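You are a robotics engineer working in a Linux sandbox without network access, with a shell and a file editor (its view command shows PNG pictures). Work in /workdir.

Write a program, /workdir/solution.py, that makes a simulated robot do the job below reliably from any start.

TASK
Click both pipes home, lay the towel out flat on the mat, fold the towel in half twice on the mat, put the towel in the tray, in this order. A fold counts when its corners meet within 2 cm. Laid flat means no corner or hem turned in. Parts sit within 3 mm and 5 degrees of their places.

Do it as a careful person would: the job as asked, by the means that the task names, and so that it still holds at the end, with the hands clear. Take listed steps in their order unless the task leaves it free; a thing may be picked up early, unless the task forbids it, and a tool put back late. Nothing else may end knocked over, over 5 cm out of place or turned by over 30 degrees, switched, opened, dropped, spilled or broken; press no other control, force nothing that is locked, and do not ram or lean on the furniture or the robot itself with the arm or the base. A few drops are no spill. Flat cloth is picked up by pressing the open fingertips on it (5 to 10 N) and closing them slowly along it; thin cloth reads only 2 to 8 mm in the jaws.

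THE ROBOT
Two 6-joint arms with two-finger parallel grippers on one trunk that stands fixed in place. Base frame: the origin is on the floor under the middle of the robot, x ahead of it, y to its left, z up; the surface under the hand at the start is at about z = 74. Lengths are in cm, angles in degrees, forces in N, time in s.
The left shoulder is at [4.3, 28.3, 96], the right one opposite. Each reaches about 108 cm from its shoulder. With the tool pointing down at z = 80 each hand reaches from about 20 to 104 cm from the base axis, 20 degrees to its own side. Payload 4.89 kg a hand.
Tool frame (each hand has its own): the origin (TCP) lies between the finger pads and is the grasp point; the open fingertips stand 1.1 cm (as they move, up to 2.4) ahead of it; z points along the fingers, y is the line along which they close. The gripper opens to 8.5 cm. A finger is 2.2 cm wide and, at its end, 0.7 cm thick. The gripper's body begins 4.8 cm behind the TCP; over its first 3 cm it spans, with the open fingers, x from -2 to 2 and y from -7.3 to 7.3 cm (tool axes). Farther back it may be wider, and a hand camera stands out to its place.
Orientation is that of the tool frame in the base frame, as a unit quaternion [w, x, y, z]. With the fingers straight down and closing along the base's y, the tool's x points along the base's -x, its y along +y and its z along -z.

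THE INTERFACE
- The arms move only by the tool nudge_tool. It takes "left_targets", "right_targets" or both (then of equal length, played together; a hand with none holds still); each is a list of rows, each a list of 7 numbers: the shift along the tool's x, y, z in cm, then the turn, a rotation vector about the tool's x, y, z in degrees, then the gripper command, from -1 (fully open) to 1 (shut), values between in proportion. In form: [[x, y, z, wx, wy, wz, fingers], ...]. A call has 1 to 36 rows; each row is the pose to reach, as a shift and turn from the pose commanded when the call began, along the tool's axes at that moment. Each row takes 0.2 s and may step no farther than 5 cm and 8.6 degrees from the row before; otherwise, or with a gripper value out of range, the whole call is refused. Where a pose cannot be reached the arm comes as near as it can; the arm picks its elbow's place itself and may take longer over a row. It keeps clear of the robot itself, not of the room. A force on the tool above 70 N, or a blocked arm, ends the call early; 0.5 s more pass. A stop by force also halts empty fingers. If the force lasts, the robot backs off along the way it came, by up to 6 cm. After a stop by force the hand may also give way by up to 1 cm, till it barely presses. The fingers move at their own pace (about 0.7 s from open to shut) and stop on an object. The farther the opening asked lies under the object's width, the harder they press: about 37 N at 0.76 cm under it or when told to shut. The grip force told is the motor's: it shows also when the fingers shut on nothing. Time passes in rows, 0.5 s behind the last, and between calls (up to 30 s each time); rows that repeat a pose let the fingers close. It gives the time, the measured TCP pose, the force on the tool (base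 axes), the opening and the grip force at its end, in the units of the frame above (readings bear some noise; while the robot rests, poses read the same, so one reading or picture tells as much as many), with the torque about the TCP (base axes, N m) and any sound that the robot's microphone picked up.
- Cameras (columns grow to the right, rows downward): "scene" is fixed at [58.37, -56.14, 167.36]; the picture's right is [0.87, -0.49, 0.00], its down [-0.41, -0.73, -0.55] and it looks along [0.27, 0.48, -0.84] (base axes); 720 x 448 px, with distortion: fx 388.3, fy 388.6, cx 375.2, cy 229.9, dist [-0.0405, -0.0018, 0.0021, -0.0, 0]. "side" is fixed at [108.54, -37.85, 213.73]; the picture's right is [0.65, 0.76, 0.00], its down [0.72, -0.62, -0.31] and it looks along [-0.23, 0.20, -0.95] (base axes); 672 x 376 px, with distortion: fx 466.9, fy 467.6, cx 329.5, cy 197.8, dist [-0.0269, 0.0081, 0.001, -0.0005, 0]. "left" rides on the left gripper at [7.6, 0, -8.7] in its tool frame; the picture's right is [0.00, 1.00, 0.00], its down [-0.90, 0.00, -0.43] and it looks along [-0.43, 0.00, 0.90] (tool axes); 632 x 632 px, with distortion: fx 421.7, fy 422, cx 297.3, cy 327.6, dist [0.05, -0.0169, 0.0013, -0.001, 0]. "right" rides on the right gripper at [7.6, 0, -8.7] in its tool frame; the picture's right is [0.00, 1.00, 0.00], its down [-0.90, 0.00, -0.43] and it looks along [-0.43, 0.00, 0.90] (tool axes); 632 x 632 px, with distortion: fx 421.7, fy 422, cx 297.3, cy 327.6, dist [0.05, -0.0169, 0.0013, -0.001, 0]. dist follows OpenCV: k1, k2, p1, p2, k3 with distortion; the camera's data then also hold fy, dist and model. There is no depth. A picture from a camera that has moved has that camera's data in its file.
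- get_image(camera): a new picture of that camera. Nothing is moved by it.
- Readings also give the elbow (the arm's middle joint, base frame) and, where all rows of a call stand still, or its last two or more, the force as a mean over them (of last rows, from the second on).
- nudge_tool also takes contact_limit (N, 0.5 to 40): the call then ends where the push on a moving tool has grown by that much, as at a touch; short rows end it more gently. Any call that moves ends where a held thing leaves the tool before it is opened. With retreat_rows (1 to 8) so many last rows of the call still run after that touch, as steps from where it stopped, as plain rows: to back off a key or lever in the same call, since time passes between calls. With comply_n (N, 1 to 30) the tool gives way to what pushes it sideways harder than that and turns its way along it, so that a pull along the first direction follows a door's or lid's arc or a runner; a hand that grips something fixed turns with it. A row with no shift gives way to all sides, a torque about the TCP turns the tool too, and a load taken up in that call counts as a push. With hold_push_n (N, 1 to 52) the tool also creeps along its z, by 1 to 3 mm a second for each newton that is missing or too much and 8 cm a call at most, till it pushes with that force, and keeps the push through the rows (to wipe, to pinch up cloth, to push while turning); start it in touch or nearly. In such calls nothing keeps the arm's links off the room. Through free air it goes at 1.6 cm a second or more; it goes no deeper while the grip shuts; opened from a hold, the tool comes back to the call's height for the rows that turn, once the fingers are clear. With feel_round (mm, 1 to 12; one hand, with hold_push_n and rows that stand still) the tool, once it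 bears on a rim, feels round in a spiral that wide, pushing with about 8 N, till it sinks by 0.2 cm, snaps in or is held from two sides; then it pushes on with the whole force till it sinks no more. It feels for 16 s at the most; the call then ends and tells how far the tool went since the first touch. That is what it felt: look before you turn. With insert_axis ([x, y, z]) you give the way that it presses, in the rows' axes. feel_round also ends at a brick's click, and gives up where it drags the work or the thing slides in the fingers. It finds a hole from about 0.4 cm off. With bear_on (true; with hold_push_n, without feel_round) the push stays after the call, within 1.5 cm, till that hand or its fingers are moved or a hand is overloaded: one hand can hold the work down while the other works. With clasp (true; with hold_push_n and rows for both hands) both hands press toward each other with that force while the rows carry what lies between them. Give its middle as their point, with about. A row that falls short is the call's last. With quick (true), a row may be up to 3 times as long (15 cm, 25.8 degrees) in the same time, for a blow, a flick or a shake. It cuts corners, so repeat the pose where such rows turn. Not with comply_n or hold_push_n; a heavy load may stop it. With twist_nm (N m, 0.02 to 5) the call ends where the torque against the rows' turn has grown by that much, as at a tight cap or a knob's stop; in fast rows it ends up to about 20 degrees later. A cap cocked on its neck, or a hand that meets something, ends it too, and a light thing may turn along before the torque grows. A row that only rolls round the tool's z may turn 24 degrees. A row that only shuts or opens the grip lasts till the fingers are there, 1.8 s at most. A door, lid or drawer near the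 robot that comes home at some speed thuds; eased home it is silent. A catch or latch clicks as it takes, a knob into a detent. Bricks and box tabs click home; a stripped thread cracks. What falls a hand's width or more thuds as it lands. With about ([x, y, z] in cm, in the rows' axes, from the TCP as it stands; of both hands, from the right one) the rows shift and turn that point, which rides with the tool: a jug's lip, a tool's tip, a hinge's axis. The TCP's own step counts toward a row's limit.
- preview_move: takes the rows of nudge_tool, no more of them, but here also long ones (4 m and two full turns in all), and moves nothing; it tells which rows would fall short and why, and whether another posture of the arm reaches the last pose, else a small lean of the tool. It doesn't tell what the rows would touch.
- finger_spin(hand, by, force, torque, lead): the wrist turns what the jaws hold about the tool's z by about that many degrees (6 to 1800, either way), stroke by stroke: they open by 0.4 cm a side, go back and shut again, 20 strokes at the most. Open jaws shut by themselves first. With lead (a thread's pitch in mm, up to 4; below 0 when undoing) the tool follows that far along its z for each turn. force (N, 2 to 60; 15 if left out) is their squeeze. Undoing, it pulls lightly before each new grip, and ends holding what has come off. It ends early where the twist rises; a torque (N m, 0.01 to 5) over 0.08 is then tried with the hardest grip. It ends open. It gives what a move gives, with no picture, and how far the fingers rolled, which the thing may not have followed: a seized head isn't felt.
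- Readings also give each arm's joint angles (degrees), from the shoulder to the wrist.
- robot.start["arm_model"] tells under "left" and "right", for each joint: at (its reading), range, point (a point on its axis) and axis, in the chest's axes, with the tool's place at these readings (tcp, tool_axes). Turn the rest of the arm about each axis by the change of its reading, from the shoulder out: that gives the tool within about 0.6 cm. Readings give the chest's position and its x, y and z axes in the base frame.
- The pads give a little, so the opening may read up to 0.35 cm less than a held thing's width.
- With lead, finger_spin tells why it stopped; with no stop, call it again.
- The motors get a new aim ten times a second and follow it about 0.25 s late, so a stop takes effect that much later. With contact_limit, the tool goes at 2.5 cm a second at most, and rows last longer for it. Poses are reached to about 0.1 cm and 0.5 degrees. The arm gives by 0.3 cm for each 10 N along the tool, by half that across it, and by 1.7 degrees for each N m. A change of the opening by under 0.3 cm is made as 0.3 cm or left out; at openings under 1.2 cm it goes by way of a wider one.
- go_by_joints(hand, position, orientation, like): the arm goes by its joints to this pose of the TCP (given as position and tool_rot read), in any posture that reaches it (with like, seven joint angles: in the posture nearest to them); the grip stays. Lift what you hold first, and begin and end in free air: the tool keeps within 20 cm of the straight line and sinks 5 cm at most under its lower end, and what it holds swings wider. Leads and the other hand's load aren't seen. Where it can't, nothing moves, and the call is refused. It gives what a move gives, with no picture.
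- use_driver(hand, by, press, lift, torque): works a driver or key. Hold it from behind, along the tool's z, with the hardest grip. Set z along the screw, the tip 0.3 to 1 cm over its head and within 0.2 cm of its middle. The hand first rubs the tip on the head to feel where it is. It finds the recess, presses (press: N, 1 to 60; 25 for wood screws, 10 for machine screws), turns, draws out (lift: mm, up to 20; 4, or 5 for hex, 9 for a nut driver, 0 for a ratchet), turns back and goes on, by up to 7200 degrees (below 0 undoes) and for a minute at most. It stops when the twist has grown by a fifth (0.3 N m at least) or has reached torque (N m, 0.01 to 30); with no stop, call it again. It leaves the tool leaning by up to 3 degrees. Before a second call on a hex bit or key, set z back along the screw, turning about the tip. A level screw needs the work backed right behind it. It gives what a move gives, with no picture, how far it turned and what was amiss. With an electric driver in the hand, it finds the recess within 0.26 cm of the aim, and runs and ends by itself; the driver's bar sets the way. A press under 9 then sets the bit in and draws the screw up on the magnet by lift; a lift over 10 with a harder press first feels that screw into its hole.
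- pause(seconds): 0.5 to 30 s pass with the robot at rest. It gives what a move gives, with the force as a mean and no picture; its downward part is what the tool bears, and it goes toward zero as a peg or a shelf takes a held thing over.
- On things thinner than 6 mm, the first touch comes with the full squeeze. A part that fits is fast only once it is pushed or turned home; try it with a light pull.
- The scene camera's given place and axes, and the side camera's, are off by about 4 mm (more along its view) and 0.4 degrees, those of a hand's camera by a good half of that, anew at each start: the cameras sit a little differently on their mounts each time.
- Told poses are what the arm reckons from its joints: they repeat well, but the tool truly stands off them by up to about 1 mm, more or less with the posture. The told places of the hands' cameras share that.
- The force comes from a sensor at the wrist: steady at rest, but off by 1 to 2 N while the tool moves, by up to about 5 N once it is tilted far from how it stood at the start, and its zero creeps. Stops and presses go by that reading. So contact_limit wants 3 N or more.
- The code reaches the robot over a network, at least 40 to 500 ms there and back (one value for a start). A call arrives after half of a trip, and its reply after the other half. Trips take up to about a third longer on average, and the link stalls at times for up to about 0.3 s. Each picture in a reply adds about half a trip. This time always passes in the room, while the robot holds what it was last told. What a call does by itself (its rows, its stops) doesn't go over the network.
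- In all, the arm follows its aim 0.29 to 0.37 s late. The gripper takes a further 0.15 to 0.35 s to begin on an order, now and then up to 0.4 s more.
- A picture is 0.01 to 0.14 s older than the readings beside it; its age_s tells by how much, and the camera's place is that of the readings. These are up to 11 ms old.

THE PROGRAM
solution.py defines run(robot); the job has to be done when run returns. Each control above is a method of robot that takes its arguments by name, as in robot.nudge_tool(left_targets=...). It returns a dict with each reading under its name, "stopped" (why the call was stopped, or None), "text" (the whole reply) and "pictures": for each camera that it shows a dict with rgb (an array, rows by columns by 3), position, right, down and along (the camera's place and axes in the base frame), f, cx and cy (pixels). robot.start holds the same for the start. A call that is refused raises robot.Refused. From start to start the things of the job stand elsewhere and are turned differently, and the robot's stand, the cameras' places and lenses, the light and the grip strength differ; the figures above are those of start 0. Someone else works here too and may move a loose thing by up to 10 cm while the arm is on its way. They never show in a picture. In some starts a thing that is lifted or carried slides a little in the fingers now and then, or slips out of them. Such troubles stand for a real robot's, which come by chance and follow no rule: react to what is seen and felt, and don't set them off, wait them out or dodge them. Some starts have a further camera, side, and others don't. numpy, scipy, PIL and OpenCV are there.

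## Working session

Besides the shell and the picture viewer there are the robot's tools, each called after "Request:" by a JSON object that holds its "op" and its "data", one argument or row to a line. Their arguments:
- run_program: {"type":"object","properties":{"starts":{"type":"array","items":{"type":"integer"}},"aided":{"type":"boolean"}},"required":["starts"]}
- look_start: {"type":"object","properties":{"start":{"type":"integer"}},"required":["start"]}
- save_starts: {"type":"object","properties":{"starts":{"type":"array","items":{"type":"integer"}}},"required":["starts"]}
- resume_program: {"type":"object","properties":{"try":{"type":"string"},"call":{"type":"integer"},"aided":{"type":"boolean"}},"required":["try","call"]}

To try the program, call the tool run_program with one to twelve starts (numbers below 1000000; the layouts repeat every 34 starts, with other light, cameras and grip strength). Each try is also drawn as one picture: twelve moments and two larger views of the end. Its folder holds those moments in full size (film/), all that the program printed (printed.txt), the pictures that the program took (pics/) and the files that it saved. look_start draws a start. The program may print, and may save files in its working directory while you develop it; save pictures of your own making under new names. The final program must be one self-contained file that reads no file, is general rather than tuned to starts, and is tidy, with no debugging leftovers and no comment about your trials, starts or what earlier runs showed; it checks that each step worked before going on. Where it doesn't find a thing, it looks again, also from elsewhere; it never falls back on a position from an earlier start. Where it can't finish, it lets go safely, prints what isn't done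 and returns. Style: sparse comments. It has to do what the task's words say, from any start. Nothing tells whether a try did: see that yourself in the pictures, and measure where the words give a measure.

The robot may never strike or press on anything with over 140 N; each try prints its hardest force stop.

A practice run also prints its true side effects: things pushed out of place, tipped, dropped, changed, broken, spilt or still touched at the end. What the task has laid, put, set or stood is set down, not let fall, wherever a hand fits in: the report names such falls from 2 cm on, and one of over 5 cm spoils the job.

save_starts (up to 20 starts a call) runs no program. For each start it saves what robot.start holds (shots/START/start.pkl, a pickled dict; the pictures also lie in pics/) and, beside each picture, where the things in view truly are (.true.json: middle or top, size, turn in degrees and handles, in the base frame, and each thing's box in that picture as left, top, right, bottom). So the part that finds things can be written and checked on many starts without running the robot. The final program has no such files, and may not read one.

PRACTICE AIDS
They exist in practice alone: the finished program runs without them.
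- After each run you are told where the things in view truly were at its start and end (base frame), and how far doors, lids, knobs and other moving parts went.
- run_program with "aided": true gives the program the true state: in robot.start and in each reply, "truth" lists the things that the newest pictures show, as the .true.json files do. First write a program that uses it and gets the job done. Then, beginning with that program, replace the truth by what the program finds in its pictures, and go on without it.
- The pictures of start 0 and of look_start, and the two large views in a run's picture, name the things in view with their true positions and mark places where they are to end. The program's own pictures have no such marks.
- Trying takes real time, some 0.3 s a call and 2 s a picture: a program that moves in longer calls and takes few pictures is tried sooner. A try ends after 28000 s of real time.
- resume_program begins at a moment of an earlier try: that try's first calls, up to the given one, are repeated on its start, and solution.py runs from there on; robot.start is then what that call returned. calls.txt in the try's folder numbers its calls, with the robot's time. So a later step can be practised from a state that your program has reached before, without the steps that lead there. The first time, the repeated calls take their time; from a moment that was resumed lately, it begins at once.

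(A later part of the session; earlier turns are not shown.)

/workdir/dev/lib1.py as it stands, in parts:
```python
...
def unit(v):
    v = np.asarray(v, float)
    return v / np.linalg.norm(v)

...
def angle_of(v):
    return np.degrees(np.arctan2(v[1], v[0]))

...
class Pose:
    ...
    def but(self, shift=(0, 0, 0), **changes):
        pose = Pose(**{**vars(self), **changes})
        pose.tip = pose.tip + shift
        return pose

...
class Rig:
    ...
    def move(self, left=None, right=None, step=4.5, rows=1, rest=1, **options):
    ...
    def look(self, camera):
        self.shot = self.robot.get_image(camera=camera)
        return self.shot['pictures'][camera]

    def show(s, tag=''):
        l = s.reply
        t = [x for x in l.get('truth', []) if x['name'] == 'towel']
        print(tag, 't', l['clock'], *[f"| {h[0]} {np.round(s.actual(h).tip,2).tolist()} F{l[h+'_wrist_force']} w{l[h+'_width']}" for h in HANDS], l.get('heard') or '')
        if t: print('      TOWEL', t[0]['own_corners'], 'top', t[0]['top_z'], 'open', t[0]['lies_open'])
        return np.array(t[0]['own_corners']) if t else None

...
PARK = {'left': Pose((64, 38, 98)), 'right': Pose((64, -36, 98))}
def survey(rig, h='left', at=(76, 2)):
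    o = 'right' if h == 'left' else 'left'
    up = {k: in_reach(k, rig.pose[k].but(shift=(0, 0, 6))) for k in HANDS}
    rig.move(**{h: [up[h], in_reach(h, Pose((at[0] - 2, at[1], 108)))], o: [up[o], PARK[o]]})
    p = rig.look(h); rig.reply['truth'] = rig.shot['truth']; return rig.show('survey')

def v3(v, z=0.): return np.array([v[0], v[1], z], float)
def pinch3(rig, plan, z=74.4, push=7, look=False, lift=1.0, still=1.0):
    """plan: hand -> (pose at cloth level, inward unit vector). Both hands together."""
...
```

View /workdir/dev/m.png

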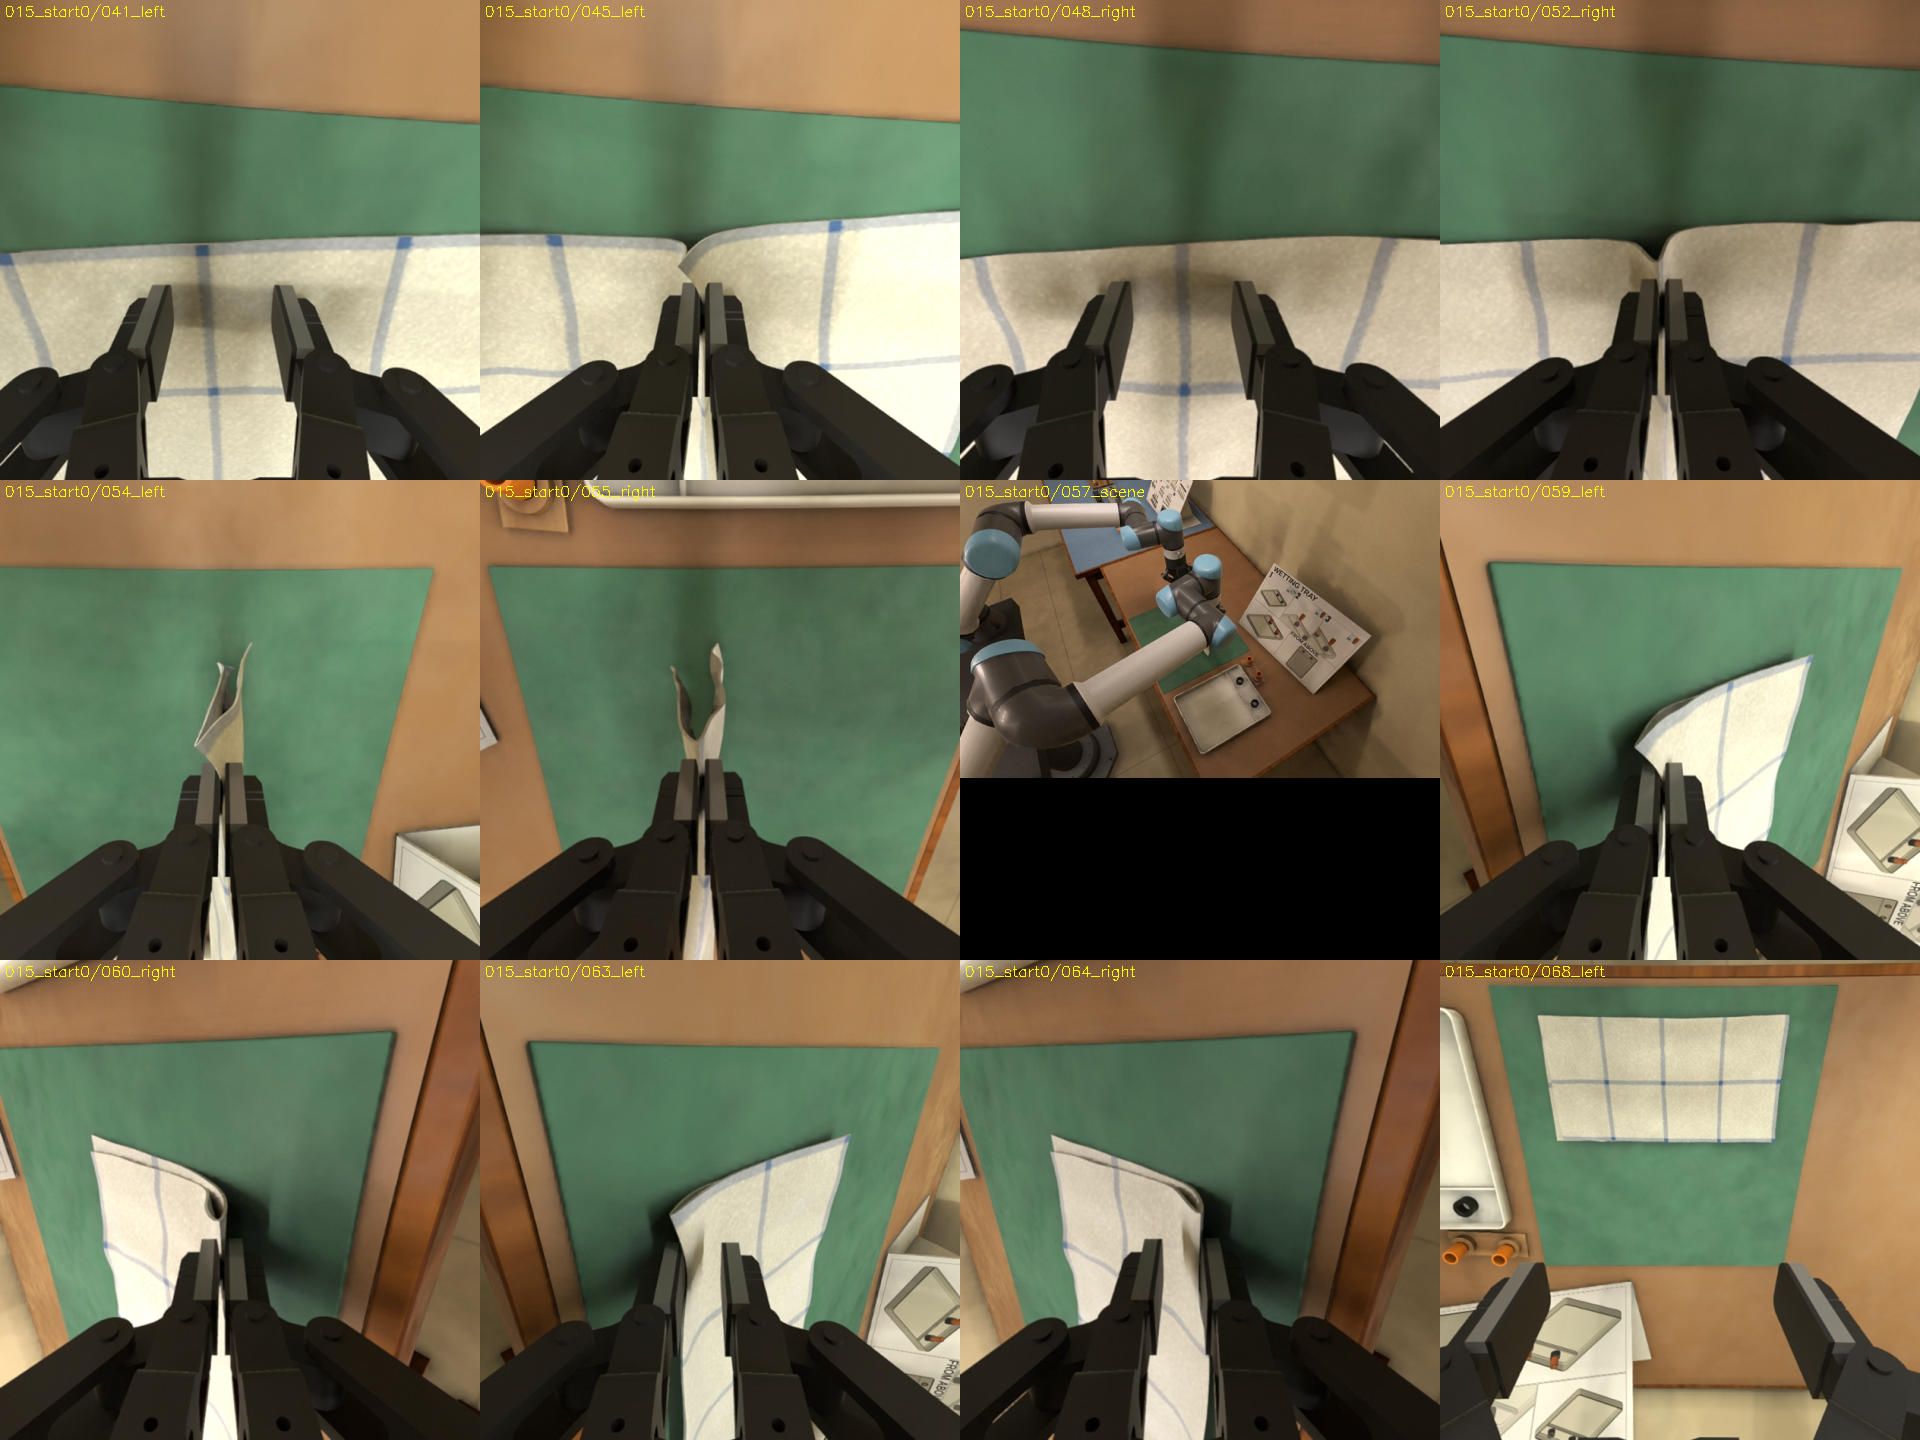

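```bash
cd /workdir; ls; ls dev runs; cat dev/lib1.py; cat dev/e12.py
```

```text
dev
pics
runs
shots
solution.py
start0
dev:
crop.py
e1.py
e10.py
e11.py
e12.py
e2.py
e3.py
e4.py
e5.py
e6.py
e7.py
e8.py
e9.py
geo.py
lib0.py
lib1.py
m.png
m2.png
mont.py
summ.py

runs:
003_start0
004_start0
005_start0
006_start0
007_start0
008_start0
009_start0
010_start0
011_start0
012_start0
013_start0
014_start0
015_start0
import time
import cv2
import numpy as np
from scipy.spatial.transform import Rotation

HANDS = ('left', 'right')
UP = np.array([0., 0., 1.])
TIP = 2.4

def unit(v):
    v = np.asarray(v, float)
    return v / np.linalg.norm(v)

def heading(deg):
    return np.array([np.cos(np.radians(deg)), np.sin(np.radians(deg))])

def angle_of(v):
    return np.degrees(np.arctan2(v[1], v[0]))

def wrap(deg, period=360):
    return (deg + period / 2) % period - period / 2

class Pose:
    def __init__(self, tip, yaw=0., lean=(0., 0.), gap=8.5):
        self.tip, self.yaw = np.array(tip, float), float(yaw)
        self.lean, self.gap = np.array(lean, float), float(gap)

    def but(self, shift=(0, 0, 0), **changes):
        pose = Pose(**{**vars(self), **changes})
        pose.tip = pose.tip + shift
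        return pose

    def towards(self, other, t):
        return Pose(*(a + (b - a) * t for a, b in zip(vars(self).values(), vars(other).values())))

    @property
    def axes(self):
        tilt = Rotation.from_rotvec([self.lean[1], -self.lean[0], 0], degrees=True)
        return (tilt * Rotation.from_euler('z', self.yaw, degrees=True)).as_matrix() @ np.diag([-1., 1., -1.])

    @property
    def tcp(self):
        return self.tip - TIP * self.axes[:, 2]

    @staticmethod
    def read(reply, hand):
        w, x, y, z = reply[hand + '_tool_rot']
        axes = Rotation.from_quat([x, y, z, w]).as_matrix()
        along = axes[:, 2]
        level = np.hypot(along[0], along[1])
        lean = along[:2] / max(level, 1e-9) * np.degrees(np.arctan2(level, -along[2]))
        turn = axes @ Pose((0, 0, 0), 0, lean).axes.T
        tilt = Rotation.from_rotvec([lean[1], -lean[0], 0], degrees=True).as_matrix()
        yaw = angle_of((tilt.T @ turn @ tilt)[:, 0])
        return Pose(np.array(reply[hand + '_position']) + TIP * along, yaw, lean, reply[hand + '_width'])

BASE = {'left': np.array([6., 42., 96.]), 'right': np.array([6., -42., 96.])}

def spare_reach(hand, pose):
    """How much farther the arm could stretch in this pose, in cm."""
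    along = pose.axes[:, 2]
    wrist = pose.tcp - 24.2 * along - BASE[hand]
    span = np.hypot(wrist[0], wrist[1])
    offset = 13.4 if hand == 'left' else -13.4
    radial = np.append(heading(angle_of(wrist) + np.degrees(np.arcsin(offset / span))), 0)
    across = np.cross(UP, radial)
    link = unit(np.cross(along, across))
    return 81.7 - np.linalg.norm(wrist + offset * across - 10 * link)

def in_reach(hand, pose, margin=1.5):
    """The pose, leaning away from the arm's base as far as its reach needs."""
    outward = unit(pose.tip[:2] - BASE[hand][:2])
    for extra in np.arange(0, 50, 2.):
        leaned = pose.but(lean=pose.lean + extra * outward)
        if spare_reach(hand, leaned) >= margin:
            break
    return leaned

class Rig:
    def __init__(self, robot):
        self.robot, self.reply = robot, robot.start
        self.pose = {h: Pose.read(robot.start, h) for h in HANDS}
        for h in HANDS:
            if self.pose[h].gap < .7: self.pose[h].gap = 0.
        self.heard = []

    def actual(self, hand):
        return Pose.read(self.reply, hand)

    def width(self, hand):
        return self.reply[hand + '_width']

    def force(self, hand):
        return np.array(self.reply.get(hand + '_mean force', self.reply[hand + '_wrist_force']))

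    def adopt(self, hand):
        self.pose[hand] = self.actual(hand).but(gap=self.pose[hand].gap)

    def play(self, rows, **options):
        count = len(next(iter(rows.values())))
        for first in range(0, count, 36):
            part = {h: poses[first:first + 36] for h, poses in rows.items()}
            targets = {}
            for h, poses in part.items():
                origin, axes = self.pose[h].tcp, self.pose[h].axes
                targets[h + '_targets'] = [
                    [*(axes.T @ (p.tcp - origin)).tolist(),
                     *Rotation.from_matrix(axes.T @ p.axes).as_rotvec(degrees=True).tolist(),
                     float(np.clip(1 - p.gap / 4.25, -1, 1))] for p in poses]
            self.reply = self.robot.nudge_tool(**targets, **options)
            if self.reply.get('heard'):
                self.heard.append(self.reply['heard'])
            arrived = not self.reply['stopped']
            for h, poses in part.items():
                self.pose[h] = poses[-1]
                miss = np.linalg.norm(self.actual(h).tip - poses[-1].tip)
                if not arrived or 'hold_push_n' in options or miss > .3:
                    if 'hold_push_n' not in options and arrived: print('   miss', h, np.round(self.actual(h).tip - poses[-1].tip, 2))
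                    self.adopt(h)
                    arrived = arrived and (miss < 1.5 or 'hold_push_n' in options)
            if not arrived:
                if 'as much as was asked' not in str(self.reply['stopped']): print('   NOT ARRIVED', self.reply['stopped'])
                return False
        return True

    def move(self, left=None, right=None, step=4.5, rows=1, rest=1, **options):
        ways = {h: [w] if isinstance(w, Pose) else list(w) for h, w in zip(HANDS, (left, right)) if w is not None}
        out = {h: [] for h in ways}
        last = {h: self.pose[h] for h in ways}
        for goals in zip(*ways.values()):
            goals = dict(zip(ways, goals))
            n = rows
            for h, goal in goals.items():
                turn = np.hypot(goal.yaw - last[h].yaw, np.linalg.norm(goal.lean - last[h].lean))
                n = max(n, np.linalg.norm(goal.tip - last[h].tip) / step, turn / 7.5)
            n = int(np.ceil(n - 1e-6))
            for h, goal in goals.items():
                out[h] += [last[h].towards(goal, (i + 1) / n) for i in range(n)]
            last = goals
        return self.play({h: poses + poses[-1:] * rest for h, poses in out.items()}, **options)

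    def go(self, hand, way, **options):
        return self.move(**{hand: way}, **options)

    def look(self, camera):
        self.shot = self.robot.get_image(camera=camera)
        return self.shot['pictures'][camera]

    def show(s, tag=''):
        l = s.reply
        t = [x for x in l.get('truth', []) if x['name'] == 'towel']
        print(tag, 't', l['clock'], *[f"| {h[0]} {np.round(s.actual(h).tip,2).tolist()} F{l[h+'_wrist_force']} w{l[h+'_width']}" for h in HANDS], l.get('heard') or '')
        if t: print('      TOWEL', t[0]['own_corners'], 'top', t[0]['top_z'], 'open', t[0]['lies_open'])
        return np.array(t[0]['own_corners']) if t else None

def xyz(xy, z): return np.array([xy[0], xy[1], z], float)

def pinch(rig, hand, xy, yaw, pitch=0., gap=2.4, z=74.4, push=7, look=True, lift=1.5, roll=0., n=1):
    pose = Pose(xyz(xy, z + 3), yaw, pitch * heading(yaw) + roll * heading(yaw + 90), gap)
    if spare_reach(hand, pose) < 1: print('   REACH', hand, spare_reach(hand, pose))
    rig.go(hand, [pose.but(shift=(0, 0, 3)), pose])
    rig.go(hand, pose.but(shift=(0, 0, -4)), step=.5, rest=0, contact_limit=4)
    down = (rig.pose[hand].axes.T @ -UP).tolist()
    rig.go(hand, rig.pose[hand], rows=3, rest=0, hold_push_n=push, insert_axis=down)
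    zt = rig.pose[hand].tip[2]
    if look: rig.look(hand)
    rig.go(hand, rig.pose[hand].but(gap=0), rows=n, rest=2, hold_push_n=push, insert_axis=down)
    w0 = rig.width(hand)
    rig.go(hand, rig.pose[hand].but(shift=(0, 0, lift + .3)), step=1)
    rig.show(f'pinched {hand} at z {zt:.2f} w0 {w0}')
    if look: rig.look(hand)

PARK = {'left': Pose((64, 38, 98)), 'right': Pose((64, -36, 98))}
def survey(rig, h='left', at=(76, 2)):
    o = 'right' if h == 'left' else 'left'
    up = {k: in_reach(k, rig.pose[k].but(shift=(0, 0, 6))) for k in HANDS}
    rig.move(**{h: [up[h], in_reach(h, Pose((at[0] - 2, at[1], 108)))], o: [up[o], PARK[o]]})
    p = rig.look(h); rig.reply['truth'] = rig.shot['truth']; return rig.show('survey')

def v3(v, z=0.): return np.array([v[0], v[1], z], float)
def pinch3(rig, plan, z=74.4, push=7, look=False, lift=1.0, still=1.0):
    """plan: hand -> (pose at cloth level, inward unit vector). Both hands together."""
    rig.move(**{h: [p.but(shift=(0, 0, 6)), p.but(shift=(0, 0, 2))] for h, (p, _) in plan.items()})
    for h, (p, inward) in plan.items():
        if spare_reach(h, p) < 1: print('   REACH', h, spare_reach(h, p))
        rig.go(h, p.but(shift=(0, 0, -1)), step=.5, rest=0, contact_limit=4)
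        down = (rig.pose[h].axes.T @ -UP).tolist()
        rig.go(h, rig.pose[h], rows=2, rest=0, hold_push_n=push, insert_axis=down)
        zt = rig.pose[h].tip[2]
        if look: rig.look(h)
        q = rig.pose[h]; g = q.gap
        gaps = list(np.arange(g - .3, 1.35, -.3)) + [0, 0, 0, 0]
        sh = [0] + [(g - x) / 2 for x in gaps[:-4]]; sh += [sh[-1] + .35, g / 2, g / 2]
        rig.play({h: [q.but(gap=x, shift=v3(inward) * s * still) for x, s in zip(gaps, sh)]}, hold_push_n=push, insert_axis=down)
        w0 = rig.width(h)
        rig.go(h, rig.pose[h].but(shift=(0, 0, lift + .35)), step=1)
        rig.show(f'pinched {h} at z {zt:.2f} w0 {w0}')
        if look: rig.look(h)
def run(robot):
    rig = Rig(robot)
    C=rig.show()[:,:2]
    mid={'left':(C[0]+C[3])/2,'right':(C[1]+C[2])/2}
    v=unit(mid['left']-mid['right']); side={'left':-v,'right':v}; u=np.array([v[1],-v[0]])
    g,d=4.0,2.0
    yaw={'left':angle_of(-v),'right':angle_of(v)}
    plan={h:(Pose(v3(mid[h]+side[h]*d,74.4),yaw[h],(0,0),g),side[h]) for h in HANDS}
    pinch3(rig,plan,look=True,still=0)
    a={h:rig.pose[h] for h in HANDS}
    half=np.linalg.norm(a['left'].tip-a['right'].tip)/2
    def at(x,z,lean=0,gap=0): return {h:Pose((x,1.7+s*half,z),-90*s,(lean,0),gap) for h,s in zip(HANDS,(1,-1))}
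    def go(ws,**k): rig.move([w['left'] for w in ws],[w['right'] for w in ws],**k); return rig.show()
    go([{h:a[h].but(shift=(0,0,14)) for h in HANDS},at(83,90)],step=2,rest=2)
    rig.look('left');rig.look('right');rig.look('scene')
    go([at(79,86.5,10),at(67,77.5,35),at(64,75.6,45)],step=2)
    rig.look('left');rig.look('right')
    go([at(64,75.6,45,1.5)],rest=2)
    rig.look('left');rig.look('right')
    go([at(61,78,45,1.5),at(61,84,20,1.5)])
    survey(rig)
```

```bash
cd /workdir; cat dev/geo.py dev/mont.py dev/crop.py dev/summ.py; for f in dev/e9.py dev/e10.py dev/e11.py; do echo "## $f"; cat $f; done; ls runs/015_start0 runs/015_start0/*
```

```text
import json,cv2,numpy as np
def load(p):
    p=p.replace('.png','')
    d=json.load(open(p+'.json'))
    for k in ('position','right','down','along','dist'): d[k]=np.array(d[k],float)
    d['rgb']=cv2.imread(p+'.png')[:,:,::-1].copy()
    return d
def K(p): return np.array([[p['f'],0,p['cx']],[0,p.get('fy',p['f']),p['cy']],[0,0,1.]])
def rays(p,uv):
    n=cv2.undistortPoints(np.array(uv,float).reshape(-1,1,2),K(p),p['dist']).reshape(-1,2)
    return n[:,:1]*p['right']+n[:,1:]*p['down']+p['along']
def back(p,uv,z):
    d=rays(p,uv); return p['position']+d*((z-p['position'][2])/d[:,2])[:,None]
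def proj(p,X):
    X=np.array(X,float).reshape(-1,3)-p['position']
    c=np.stack([X@p['right'],X@p['down'],X@p['along']],1)
    return cv2.projectPoints(c,np.zeros(3),np.zeros(3),K(p),p['dist'])[0].reshape(-1,2)
def ortho(p,x0,x1,y0,y1,z,s=10):
    xs=x1-(np.arange(int((x1-x0)*s))+.5)/s; ys=y1-(np.arange(int((y1-y0)*s))+.5)/s
    X,Y=np.meshgrid(xs,ys,indexing='ij')
    uv=proj(p,np.stack([X.ravel(),Y.ravel(),np.full(X.size,z)],1)).reshape(*X.shape,2).astype(np.float32)
    return cv2.remap(p['rgb'],uv[...,0],uv[...,1],cv2.INTER_LINEAR)
def tri(obs):
    A=np.zeros((3,3));b=np.zeros(3)
    for p,uv in obs:
        d=rays(p,[uv])[0];d/=np.linalg.norm(d);M=np.eye(3)-np.outer(d,d);A+=M;b+=M@p['position']
    return np.linalg.solve(A,b)
import cv2,sys,numpy as np
def mont(files,cols,w,out,labels=None):
    ims=[]
    for i,f in enumerate(files):
        im=cv2.imread(f) if isinstance(f,str) else f
        if im is None: continue
        im=cv2.resize(im,(w,int(im.shape[0]*w/im.shape[1])),interpolation=cv2.INTER_AREA)
        if labels is not None: cv2.putText(im,str(labels[i]),(4,16),0,0.5,(0,255,255),1)
        ims.append(im)
    h=max(i.shape[0] for i in ims)
    ims=[np.pad(i,((0,h-i.shape[0]),(0,0),(0,0))) for i in ims]
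    while len(ims)%cols: ims.append(np.zeros_like(ims[0]))
    cv2.imwrite(out,np.vstack([np.hstack(ims[i:i+cols]) for i in range(0,len(ims),cols)]))
if __name__=='__main__':
    out,cols,w=sys.argv[1],int(sys.argv[2]),int(sys.argv[3])
    fs=sys.argv[4:]
    mont(fs,cols,w,out,[ '/'.join(f.split('/')[-3::2]).replace('.png','') for f in fs])
import cv2,sys,numpy as np
from mont import mont
x,y,s=map(int,sys.argv[1:4]); cols=int(sys.argv[4]); fs=sys.argv[5:]
mont([cv2.resize(cv2.imread(f)[y:y+s,x:x+s],None,fx=3,fy=3,interpolation=cv2.INTER_CUBIC) for f in fs],cols,min(480,1800//cols),'/workdir/dev/m.png',[f.split('/')[-3][:3]+'/'+f.split('/')[-1][:-4] for f in fs])
import json,pickle,glob,sys,numpy as np
for s in sorted(int(p.split('/')[-1]) for p in glob.glob('shots/*')):
    st=pickle.load(open(f'shots/{s}/start.pkl','rb'))
    T={}
    for f in glob.glob(f'shots/{s}/pics/*.true.json'):
        for t in json.load(open(f))['things']:
            T.setdefault(t['name'],[])
            tt={k:v for k,v in t.items() if k!='box'}
            if tt not in T[t['name']]: T[t['name']].append(tt)
    print(s,list(st['pictures']),'L',st['left_position'],'R',st['right_position'],'chest',st['chest position'])
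    for n,l in T.items():
        for t in l:
            if n=='towel': print('   ',n,t['centre'],t['top_z'],t['lies_open'])
            elif n=='wet tray': pass
            else: print('   ',n,t.get('centre',t.get('top')),t.get('size'),t.get('yaw'))
## dev/e9.py
def run(robot):
    rig = Rig(robot)
    L=lambda p,yaw=-90,lean=(0,0),g=0: in_reach('left',Pose(p,yaw,lean,g))
    R=lambda p,yaw=-90,lean=(0,0),g=0: in_reach('right',Pose(p,yaw,lean,g))
    yl,yr=13.2,-12.4
    def both(x,z,g=0,lean=(0,0)): return L((x,yl,z),lean=lean,g=g),R((x+.5,yr,z),lean=lean,g=g)
    def go(ws,**k): rig.move([w[0] for w in ws],[w[1] for w in ws],**k); rig.show()
    go([both(97,105,lean=(30,0))],step=3,rest=3)
    go([both(92,100,lean=(25,0)),both(72,83,lean=(10,0)),both(65,76.5),both(63,75.6)],step=2.5)
    rig.look('left');rig.look('right')
    go([both(63,75.6,g=2.0)],rest=2)
    rig.look('left');rig.look('right')
    go([both(62.5,80,g=2.0)])
    survey(rig)
## dev/e10.py
def run(robot):
    rig = Rig(robot)
    C=rig.show()
    # gap, e, n, push, roll, pitch
    T=[(2.6,0,1,7,0,0),(2.4,-.5,1,7,0,0),(2.0,.4,7,7,0,0),(1.5,.7,1,7,0,0),(3.0,.7,1,7,0,0),(2.4,-.5,1,7,5,0),(2.4,-.5,1,7,-10,0),(2.4,.3,1,7,0,30)]
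    for i,(gap,e,n,push,roll,pitch) in enumerate(T):
        h='right' if i<4 else 'left'
        if i==0: rig.go('left',PARK['left'])
        if i==4: rig.go('right',[rig.pose['right'].but(shift=(0,0,6)),PARK['right']])
        a,b=(C[1],C[2]) if h=='right' else (C[0],C[3])
        d=unit((a-b)[:2]); inward=np.array([-d[1],d[0]])*(1 if h=='right' else -1)
        p=a[:2]-d*(3.5+5.5*(i%4))+inward*(e+gap/2)
        print('TEST',i,T[i])
        pinch(rig,h,p,angle_of(d),pitch,gap,push=push,n=n,roll=roll*(1 if h=='right' else -1),lift=3,look=False)
        rig.look(h)
        rig.go(h,rig.pose[h].but(shift=(0,0,-2.2)),step=1.2,rest=0)
        rig.go(h,[rig.pose[h].but(gap=2),rig.pose[h].but(gap=2,shift=(0,0,3))]); C=rig.show('released')
    survey(rig)
## dev/e11.py
def run(robot):
    rig = Rig(robot)
    C=rig.show()[:,:2]
    far={'left':C[0],'right':C[1]}; near={'left':C[3],'right':C[2]}
    u=unit(C[3]+C[2]-C[0]-C[1]); v=unit(C[0]-C[1]); side={'left':-v,'right':v}
    g,e,d=3.4,.6,1.0
    yaw=angle_of(-u)
    plan={h:(Pose(v3(far[h]+side[h]*(e+g/2)+u*d,74.4),yaw,(0,0),g),side[h]) for h in HANDS}
    pinch3(rig,plan,look=True)
    a={h:rig.pose[h] for h in HANDS}
    L=29-2*d
    def at(s,z,pitch,gap=0,out=0): return {h:a[h].but(tip=v3(a[h].tip[:2]+u*s-side[h]*out,z),lean=pitch*heading(yaw),gap=gap) for h in HANDS}
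    def go(ws,**k): rig.move([w['left'] for w in ws],[w['right'] for w in ws],**k); return rig.show()
    go([at(4,80,5),at(L/2,85,35),at(L-5,80,65),at(L-.5,76.2,75)],step=2)
    rig.look('left');rig.look('right');rig.look('side')
    go([at(L-.5,76.2,75,2.4,1.2)],rest=3)
    rig.look('left');rig.look('right')
    go([at(L+3,79,75,2.4,1.2),at(L+3,86,30,2.4,1.2)])
    survey(rig)
runs/015_start0/calls.txt
runs/015_start0/film.png
runs/015_start0/printed.txt
runs/015_start0/solution.py

runs/015_start0:
calls.txt
film
film.png
pics
printed.txt
solution.py

runs/015_start0/film:
00_43s.png
01_50s.png
02_50s.png
03_58s.png
04_67s.png
05_72s.png
06_72s.png
07_72s.png
08_78s.png
09_84s.png
10_84s.png
11_84s.png

runs/015_start0/pics:
041_left.json
041_left.png
045_left.json
045_left.png
048_right.json
048_right.png
052_right.json
052_right.png
054_left.json
054_left.png
055_right.json
055_right.png
057_scene.json
057_scene.png
059_left.json
059_left.png
060_right.json
060_right.png
063_left.json
063_left.png
064_right.json
064_right.png
068_left.json
068_left.png
```

View /workdir/runs/015_start0/film.png

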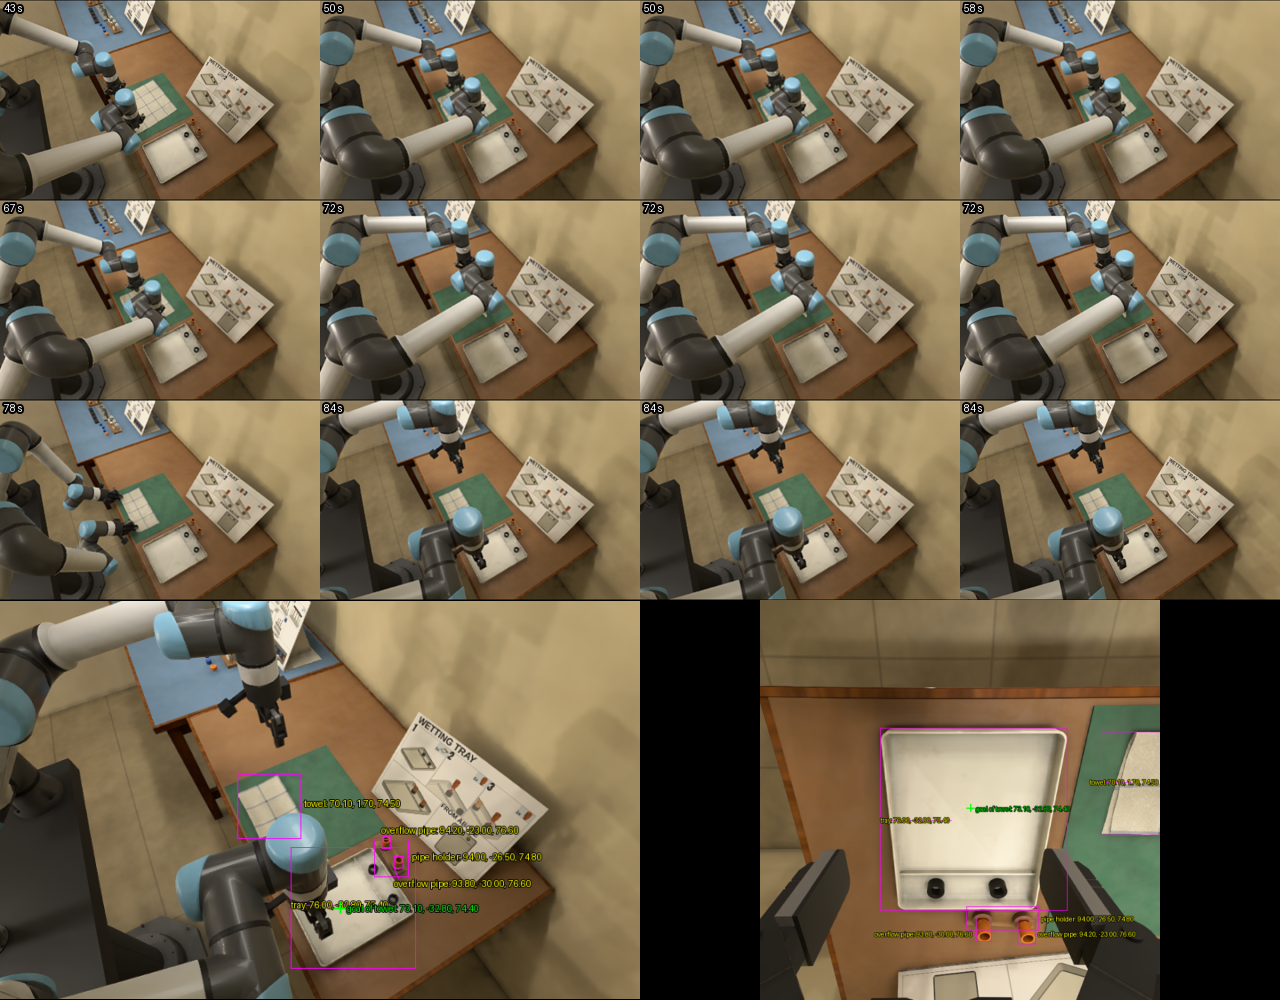

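```bash
cd /workdir; cat runs/015_start0/calls.txt | cut -c1-200; cat runs/015_start0/printed.txt; cat dev/e5.py dev/e6.py dev/e7.py dev/e8.py
```

```text
1 3.1 s nudge_tool
2 4.7 s nudge_tool
3 7.4 s nudge_tool
4 8.8 s nudge_tool
5 8.9 s get_image
6 12.1 s nudge_tool
7 13.5 s nudge_tool
8 13.6 s get_image
9 15.7 s nudge_tool
10 18.3 s nudge_tool
11 19.7 s nudge_tool
12 19.7 s get_image
13 23.6 s nudge_tool
14 25.1 s nudge_tool
15 25.2 s get_image
16 25.4 s get_image
17 30.8 s nudge_tool
18 34.4 s nudge_tool
19 39.2 s nudge_tool
20 39.2 s get_image
21 39.4 s get_image
22 41.2 s nudge_tool
23 41.3 s get_image
24 41.4 s get_image
25 42.6 s nudge_tool
26 46.4 s nudge_tool
27 50.2 s nudge_tool
28 52.1 s nudge_tool
29 53.2 s nudge_tool
30 53.3 s get_image
31 58.0 s nudge_tool
32 59.4 s nudge_tool
33 59.4 s get_image
34 61.4 s nudge_tool
35 62.6 s nudge_tool
36 62.6 s get_image
37 66.7 s nudge_tool
38 68.1 s nudge_tool
39 68.2 s get_image
40 71.6 s nudge_tool
41 71.7 s get_image
42 71.8 s get_image
43 71.9 s get_image
44 75.5 s nudge_tool
45 75.6 s get_image
46 75.8 s get_image
47 77.6 s nudge_tool
48 77.7 s get_image
49 77.8 s get_image
50 79.8 s nudge_tool
51 83.8 s nudge_tool
52 83.9 s get_image
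 t 46.4 | l [74.08, 2.0, 107.99] F[0.0, -0.8, -0.3] w8.47 | r [64.03, -36.12, 98.11] F[0.7, -0.2, -0.4] w8.52 
      TOWEL [[89.1, 18.7, 74.7], [91.4, -10.2, 74.4], [62.3, -13.5, 74.8], [61.1, 14.2, 74.5]] top 75.7 open 0.98
   miss left [-0.1   0.01 -0.36]
pinched left at z 74.29 w0 0.19 t 59.4 | l [75.05, 14.45, 75.42] F[-0.2, -0.8, -0.4] w0.19 | r [76.62, -9.75, 76.4] F[0.6, 0.0, 0.5] w4.01 
      TOWEL [[87.6, 19.2, 74.7], [91.4, -9.6, 74.4], [62.2, -13.0, 74.9], [62.6, 15.5, 74.4]] top 76.8 open 0.93
   miss right [-0.08 -0.03 -0.32]
pinched right at z 74.32 w0 0.24 t 68.1 | l [75.05, 14.45, 75.43] F[-0.3, -0.5, -0.8] w0.19 | r [76.61, -9.75, 75.51] F[0.5, -0.4, -0.3] w0.24 
      TOWEL [[87.7, 18.6, 74.7], [89.5, -10.5, 74.4], [63.8, -13.4, 74.9], [62.7, 15.1, 74.6]] top 77.0 open 0.88
 t 71.6 | l [83.02, 13.84, 89.99] F[-0.5, 0.1, -0.6] w0.19 | r [82.97, -10.45, 89.91] F[0.1, -0.3, -0.4] w0.24 
      TOWEL [[84.7, 16.9, 76.8], [85.1, -11.8, 76.9], [81.0, -13.3, 76.7], [83.6, 15.1, 77.4]] top 91.3 open 0.1
 t 75.5 | l [64.0, 13.83, 75.58] F[-0.4, -1.5, -1.2] w0.19 | r [63.95, -10.42, 75.58] F[1.4, -0.3, -0.2] w0.24 
      TOWEL [[77.1, 16.8, 75.6], [76.9, -12.2, 74.8], [77.2, -13.2, 74.4], [75.4, 14.8, 74.8]] top 76.6 open 0.5
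 t 77.6 | l [64.01, 13.81, 75.58] F[-0.9, -1.1, -0.8] w1.51 | r [63.95, -10.42, 75.57] F[1.7, -0.9, -0.3] w1.51 
      TOWEL [[77.2, 16.8, 75.5], [76.9, -12.2, 74.8], [77.2, -13.2, 74.4], [75.4, 14.8, 74.8]] top 76.0 open 0.51
 t 79.8 | l [61.03, 13.8, 84.01] F[-0.7, -0.7, -1.3] w1.51 | r [60.97, -10.47, 83.97] F[0.7, -0.4, -0.8] w1.51 
      TOWEL [[77.2, 16.8, 75.5], [76.9, -12.2, 74.8], [77.2, -13.2, 74.4], [75.4, 14.8, 74.8]] top 75.5 open 0.53
survey t 83.8 | l [74.04, 2.0, 108.04] F[-0.3, -0.7, -0.3] w8.52 | r [64.02, -36.02, 97.99] F[0.6, 0.1, 0.3] w8.52 
      TOWEL [[77.2, 16.8, 75.5], [76.9, -12.2, 74.8], [77.2, -13.2, 74.4], [75.4, 14.8, 74.8]] top 75.5 open 0.53
def run(robot):
    b = Bot(robot)
    def T(tag,**k):
        t=time.time(); r=prev(b,**k); print(tag,round(time.time()-t,1),r['text'].replace('\n',' // ')[:420])
    for d in (27,22,18,14):
        T(f'yaw0 d{d}',left=([78,d/2,78],down(0)),right=([78,-d/2,78],down(0)))
    for d in (27,22,18,14):
        T(f'yaw90 d{d}',left=([78,d/2,78],down(-90)),right=([78,-d/2,78],down(90)))
    for tilt in (10,20,30):
      for d in (14,11,8):
        T(f'yaw90 tilt{tilt} d{d}',left=([78,d/2,78],down(-90,tilt)),right=([78,-d/2,78],down(90,tilt)))
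    for d in (27,22,18):
        T(f'xsep d{d}',left=([78+d/2,0,78],down(0)),right=([78-d/2,0,78],down(0)))
    for x in (95,100,105):
        T(f'far {x}',left=([x,14,78],down(0)),right=([x,-14,78],down(0)))
        T(f'farhigh {x}',left=([x,14,110],down(0)),right=([x,-14,110],down(0)))
def run(robot):
    b = Bot(robot)
    c=np.array([66.4,36.3]); u=np.array([.94,.35]); v=np.array([.35,-.94])
    tipath(b,{'left':[([68,36,88],down(-70))],'right':[([76,5,90],down(0,25))]},step=4.4)
    pinch2(b,'left',c+1.3*u+1.0*v,down(-70),w=2.6,lift=1.5)
    c=np.array([79.9,20.9]); u=np.array([0,1]); v=np.array([-1,.05])
    pinch2(b,'right',c+1.3*u+1.2*v,down(0,25),w=2.6,z=74.4)
    towel(b)
    t=time.time()
    tipath(b,{'left':[([68,34,90],),([70,26,108],down(-80)),([66,14.7,108],down(-90))],'right':[([76,14,90],down(-20,20)),([74,2,108],down(-60,10)),([66,-11.3,108],down(-90))]},hold=3);b.show();resync(b);print(time.time()-t)
    towel(b); b.look('scene'); b.look('right'); b.look('left')
    tipath(b,{'left':[([52,15.2,106],),([52,15.2,98],),([91,15.2,77],),([92,15.2,75],)],'right':[([52,-11.8,106],),([52,-11.8,98],),([91,-11.8,77],),([92,-11.8,75],)]},step=2.5,hold=2);b.show();resync(b);print(time.time()-t)
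    towel(b); b.look('scene'); b.look('right'); b.look('left')
    b.move(left=(None,None,G(4)),right=(None,None,G(4)),n=3,hold=3)
    towel(b); b.look('right'); b.look('left')
    tipath(b,{'left':[([93,16,82],),([78,2,110],down(0,-20),-1)],'right':[([93,-13,82],),([70,-35,100],down(0),-1)]},step=4,hold=2);b.show();resync(b);print(time.time()-t)
    towel(b); b.look('left')
def run(robot):
    b = Bot(robot); b.g={'left':1,'right':1}
    b.R={'left':down(-90),'right':down(-90)}
    L,Rr=14.9,-11.5
    def both(x,z,g=None,dy=0): return ([x,L+dy,z],None,g),([x,Rr-dy,z],None,g)
    def go(ws,**k):
        r=tipath(b,{'left':[w[0] for w in ws],'right':[w[1] for w in ws]},**k); b.show(); return r
    go([both(54,106),both(54,101)],hold=4); towel(b)
    go([both(80,84),both(88,76.5),both(90,75.5)],step=2.5,hold=1); towel(b); b.look('left'); b.look('right')
    go([both(91.2,75.5,G(2)),both(95,75.3)],step=.6); towel(b); b.look('left'); b.look('right')
    go([both(93,82)]); resync(b)
    survey(b)
def run(robot):
    rig = Rig(robot)
    c=np.array([66.4,36.3]); u=np.array([.94,.35]); v=np.array([.35,-.94])
    rig.move(Pose((68,36,88),-70),Pose((76,5,90),0,(20,0)))
    pinch(rig,'left',c+0.8*u+0.9*v,-70,gap=2.4,z=74.1)
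    c=np.array([79.9,20.9]); u=np.array([0,1]); v=np.array([-1,.05])
    pinch(rig,'right',c+0.8*u+1.6*v,0,28,gap=2.4)
    L=lambda p,yaw=-90,lean=(0,0),g=0: in_reach('left',Pose(p,yaw,lean,g))
    R=lambda p,yaw=-90,lean=(0,0),g=0: in_reach('right',Pose(p,yaw,lean,g))
    rig.move([L((70,34,90),-70),L((72,26,108),-80),L((76,14.7,108))],[R((76,14,90),-20,(20,0)),R((76,2,108),-60),R((76,-11.3,108))],step=3,rest=3); rig.show('hang')
    rig.look('left');rig.look('right')
    yl,yr=15,-11.6
    def both(x,z,g=0,lean=(0,0)): return L((x,yl,z),lean=lean,g=g),R((x,yr,z),lean=lean,g=g)
    def go(ws,**k): rig.move([w[0] for w in ws],[w[1] for w in ws],**k); rig.show()
    go([both(97,106,lean=(30,0))],step=2.5,rest=3)
    go([both(92,101,lean=(25,0)),both(72,83,lean=(10,0)),both(65,76.5),both(63,75.6)],step=2.5)
    rig.look('left');rig.look('right')
    go([both(62,75.6,g=2.4)],rows=3,rest=3)
    rig.look('left');rig.look('right')
    go([both(61,80,g=2.4)])
    survey(rig)
```

View /workdir/start0/pics/000_side.png

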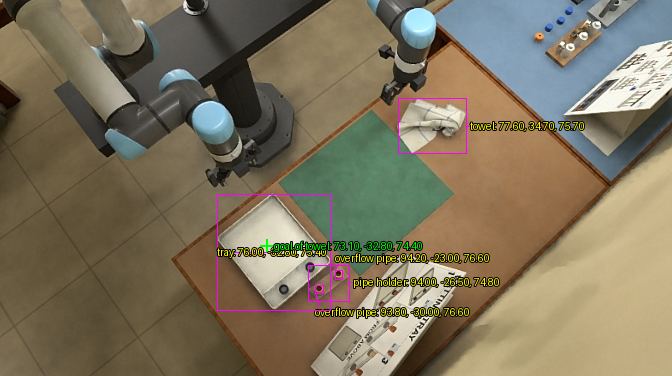

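```bash
cd /workdir; cat > dev/e13.py <<'EOF'
def run(robot):
    rig = Rig(robot)
    C=rig.show()[:,:2]
    a=(C[0]+C[3])/2; b=(C[1]+C[2])/2
    v=unit(a-b); u=np.array([v[1],-v[0]])
    centre=(a+b)/2-u*6.8
    h='right'
    yaw=angle_of(u)
    rig.move(left=PARK['left'])
    pinch3(rig,{h:(Pose(v3(centre,74.5),yaw,(0,0),5.0),u)},look=True,still=0)
    p=rig.pose[h]
    def at(y,z,lean=0,gap=0): return Pose((centre[0],y,z),0,(0,lean),gap)
    def go(ws,**k): rig.go(h,ws,**k); return rig.show()
    go([p.but(shift=(0,0,13)),at(8,89)],step=2,rest=2)
    rig.look('right');rig.look('scene');rig.look('side')
    go([at(4,86,10),at(-7,77.5,35),at(-10,75.8,45)],step=2)
    rig.look('right')
    go([at(-10,75.8,45,2.0)],rest=2)
    rig.look('right')
    go([at(-13,78.5,45,2.0),at(-13,84,20,2.0)])
    survey(rig,at=(70,-2))
EOF
cat dev/lib1.py dev/e13.py > solution.py
```

```text
(no output)
```

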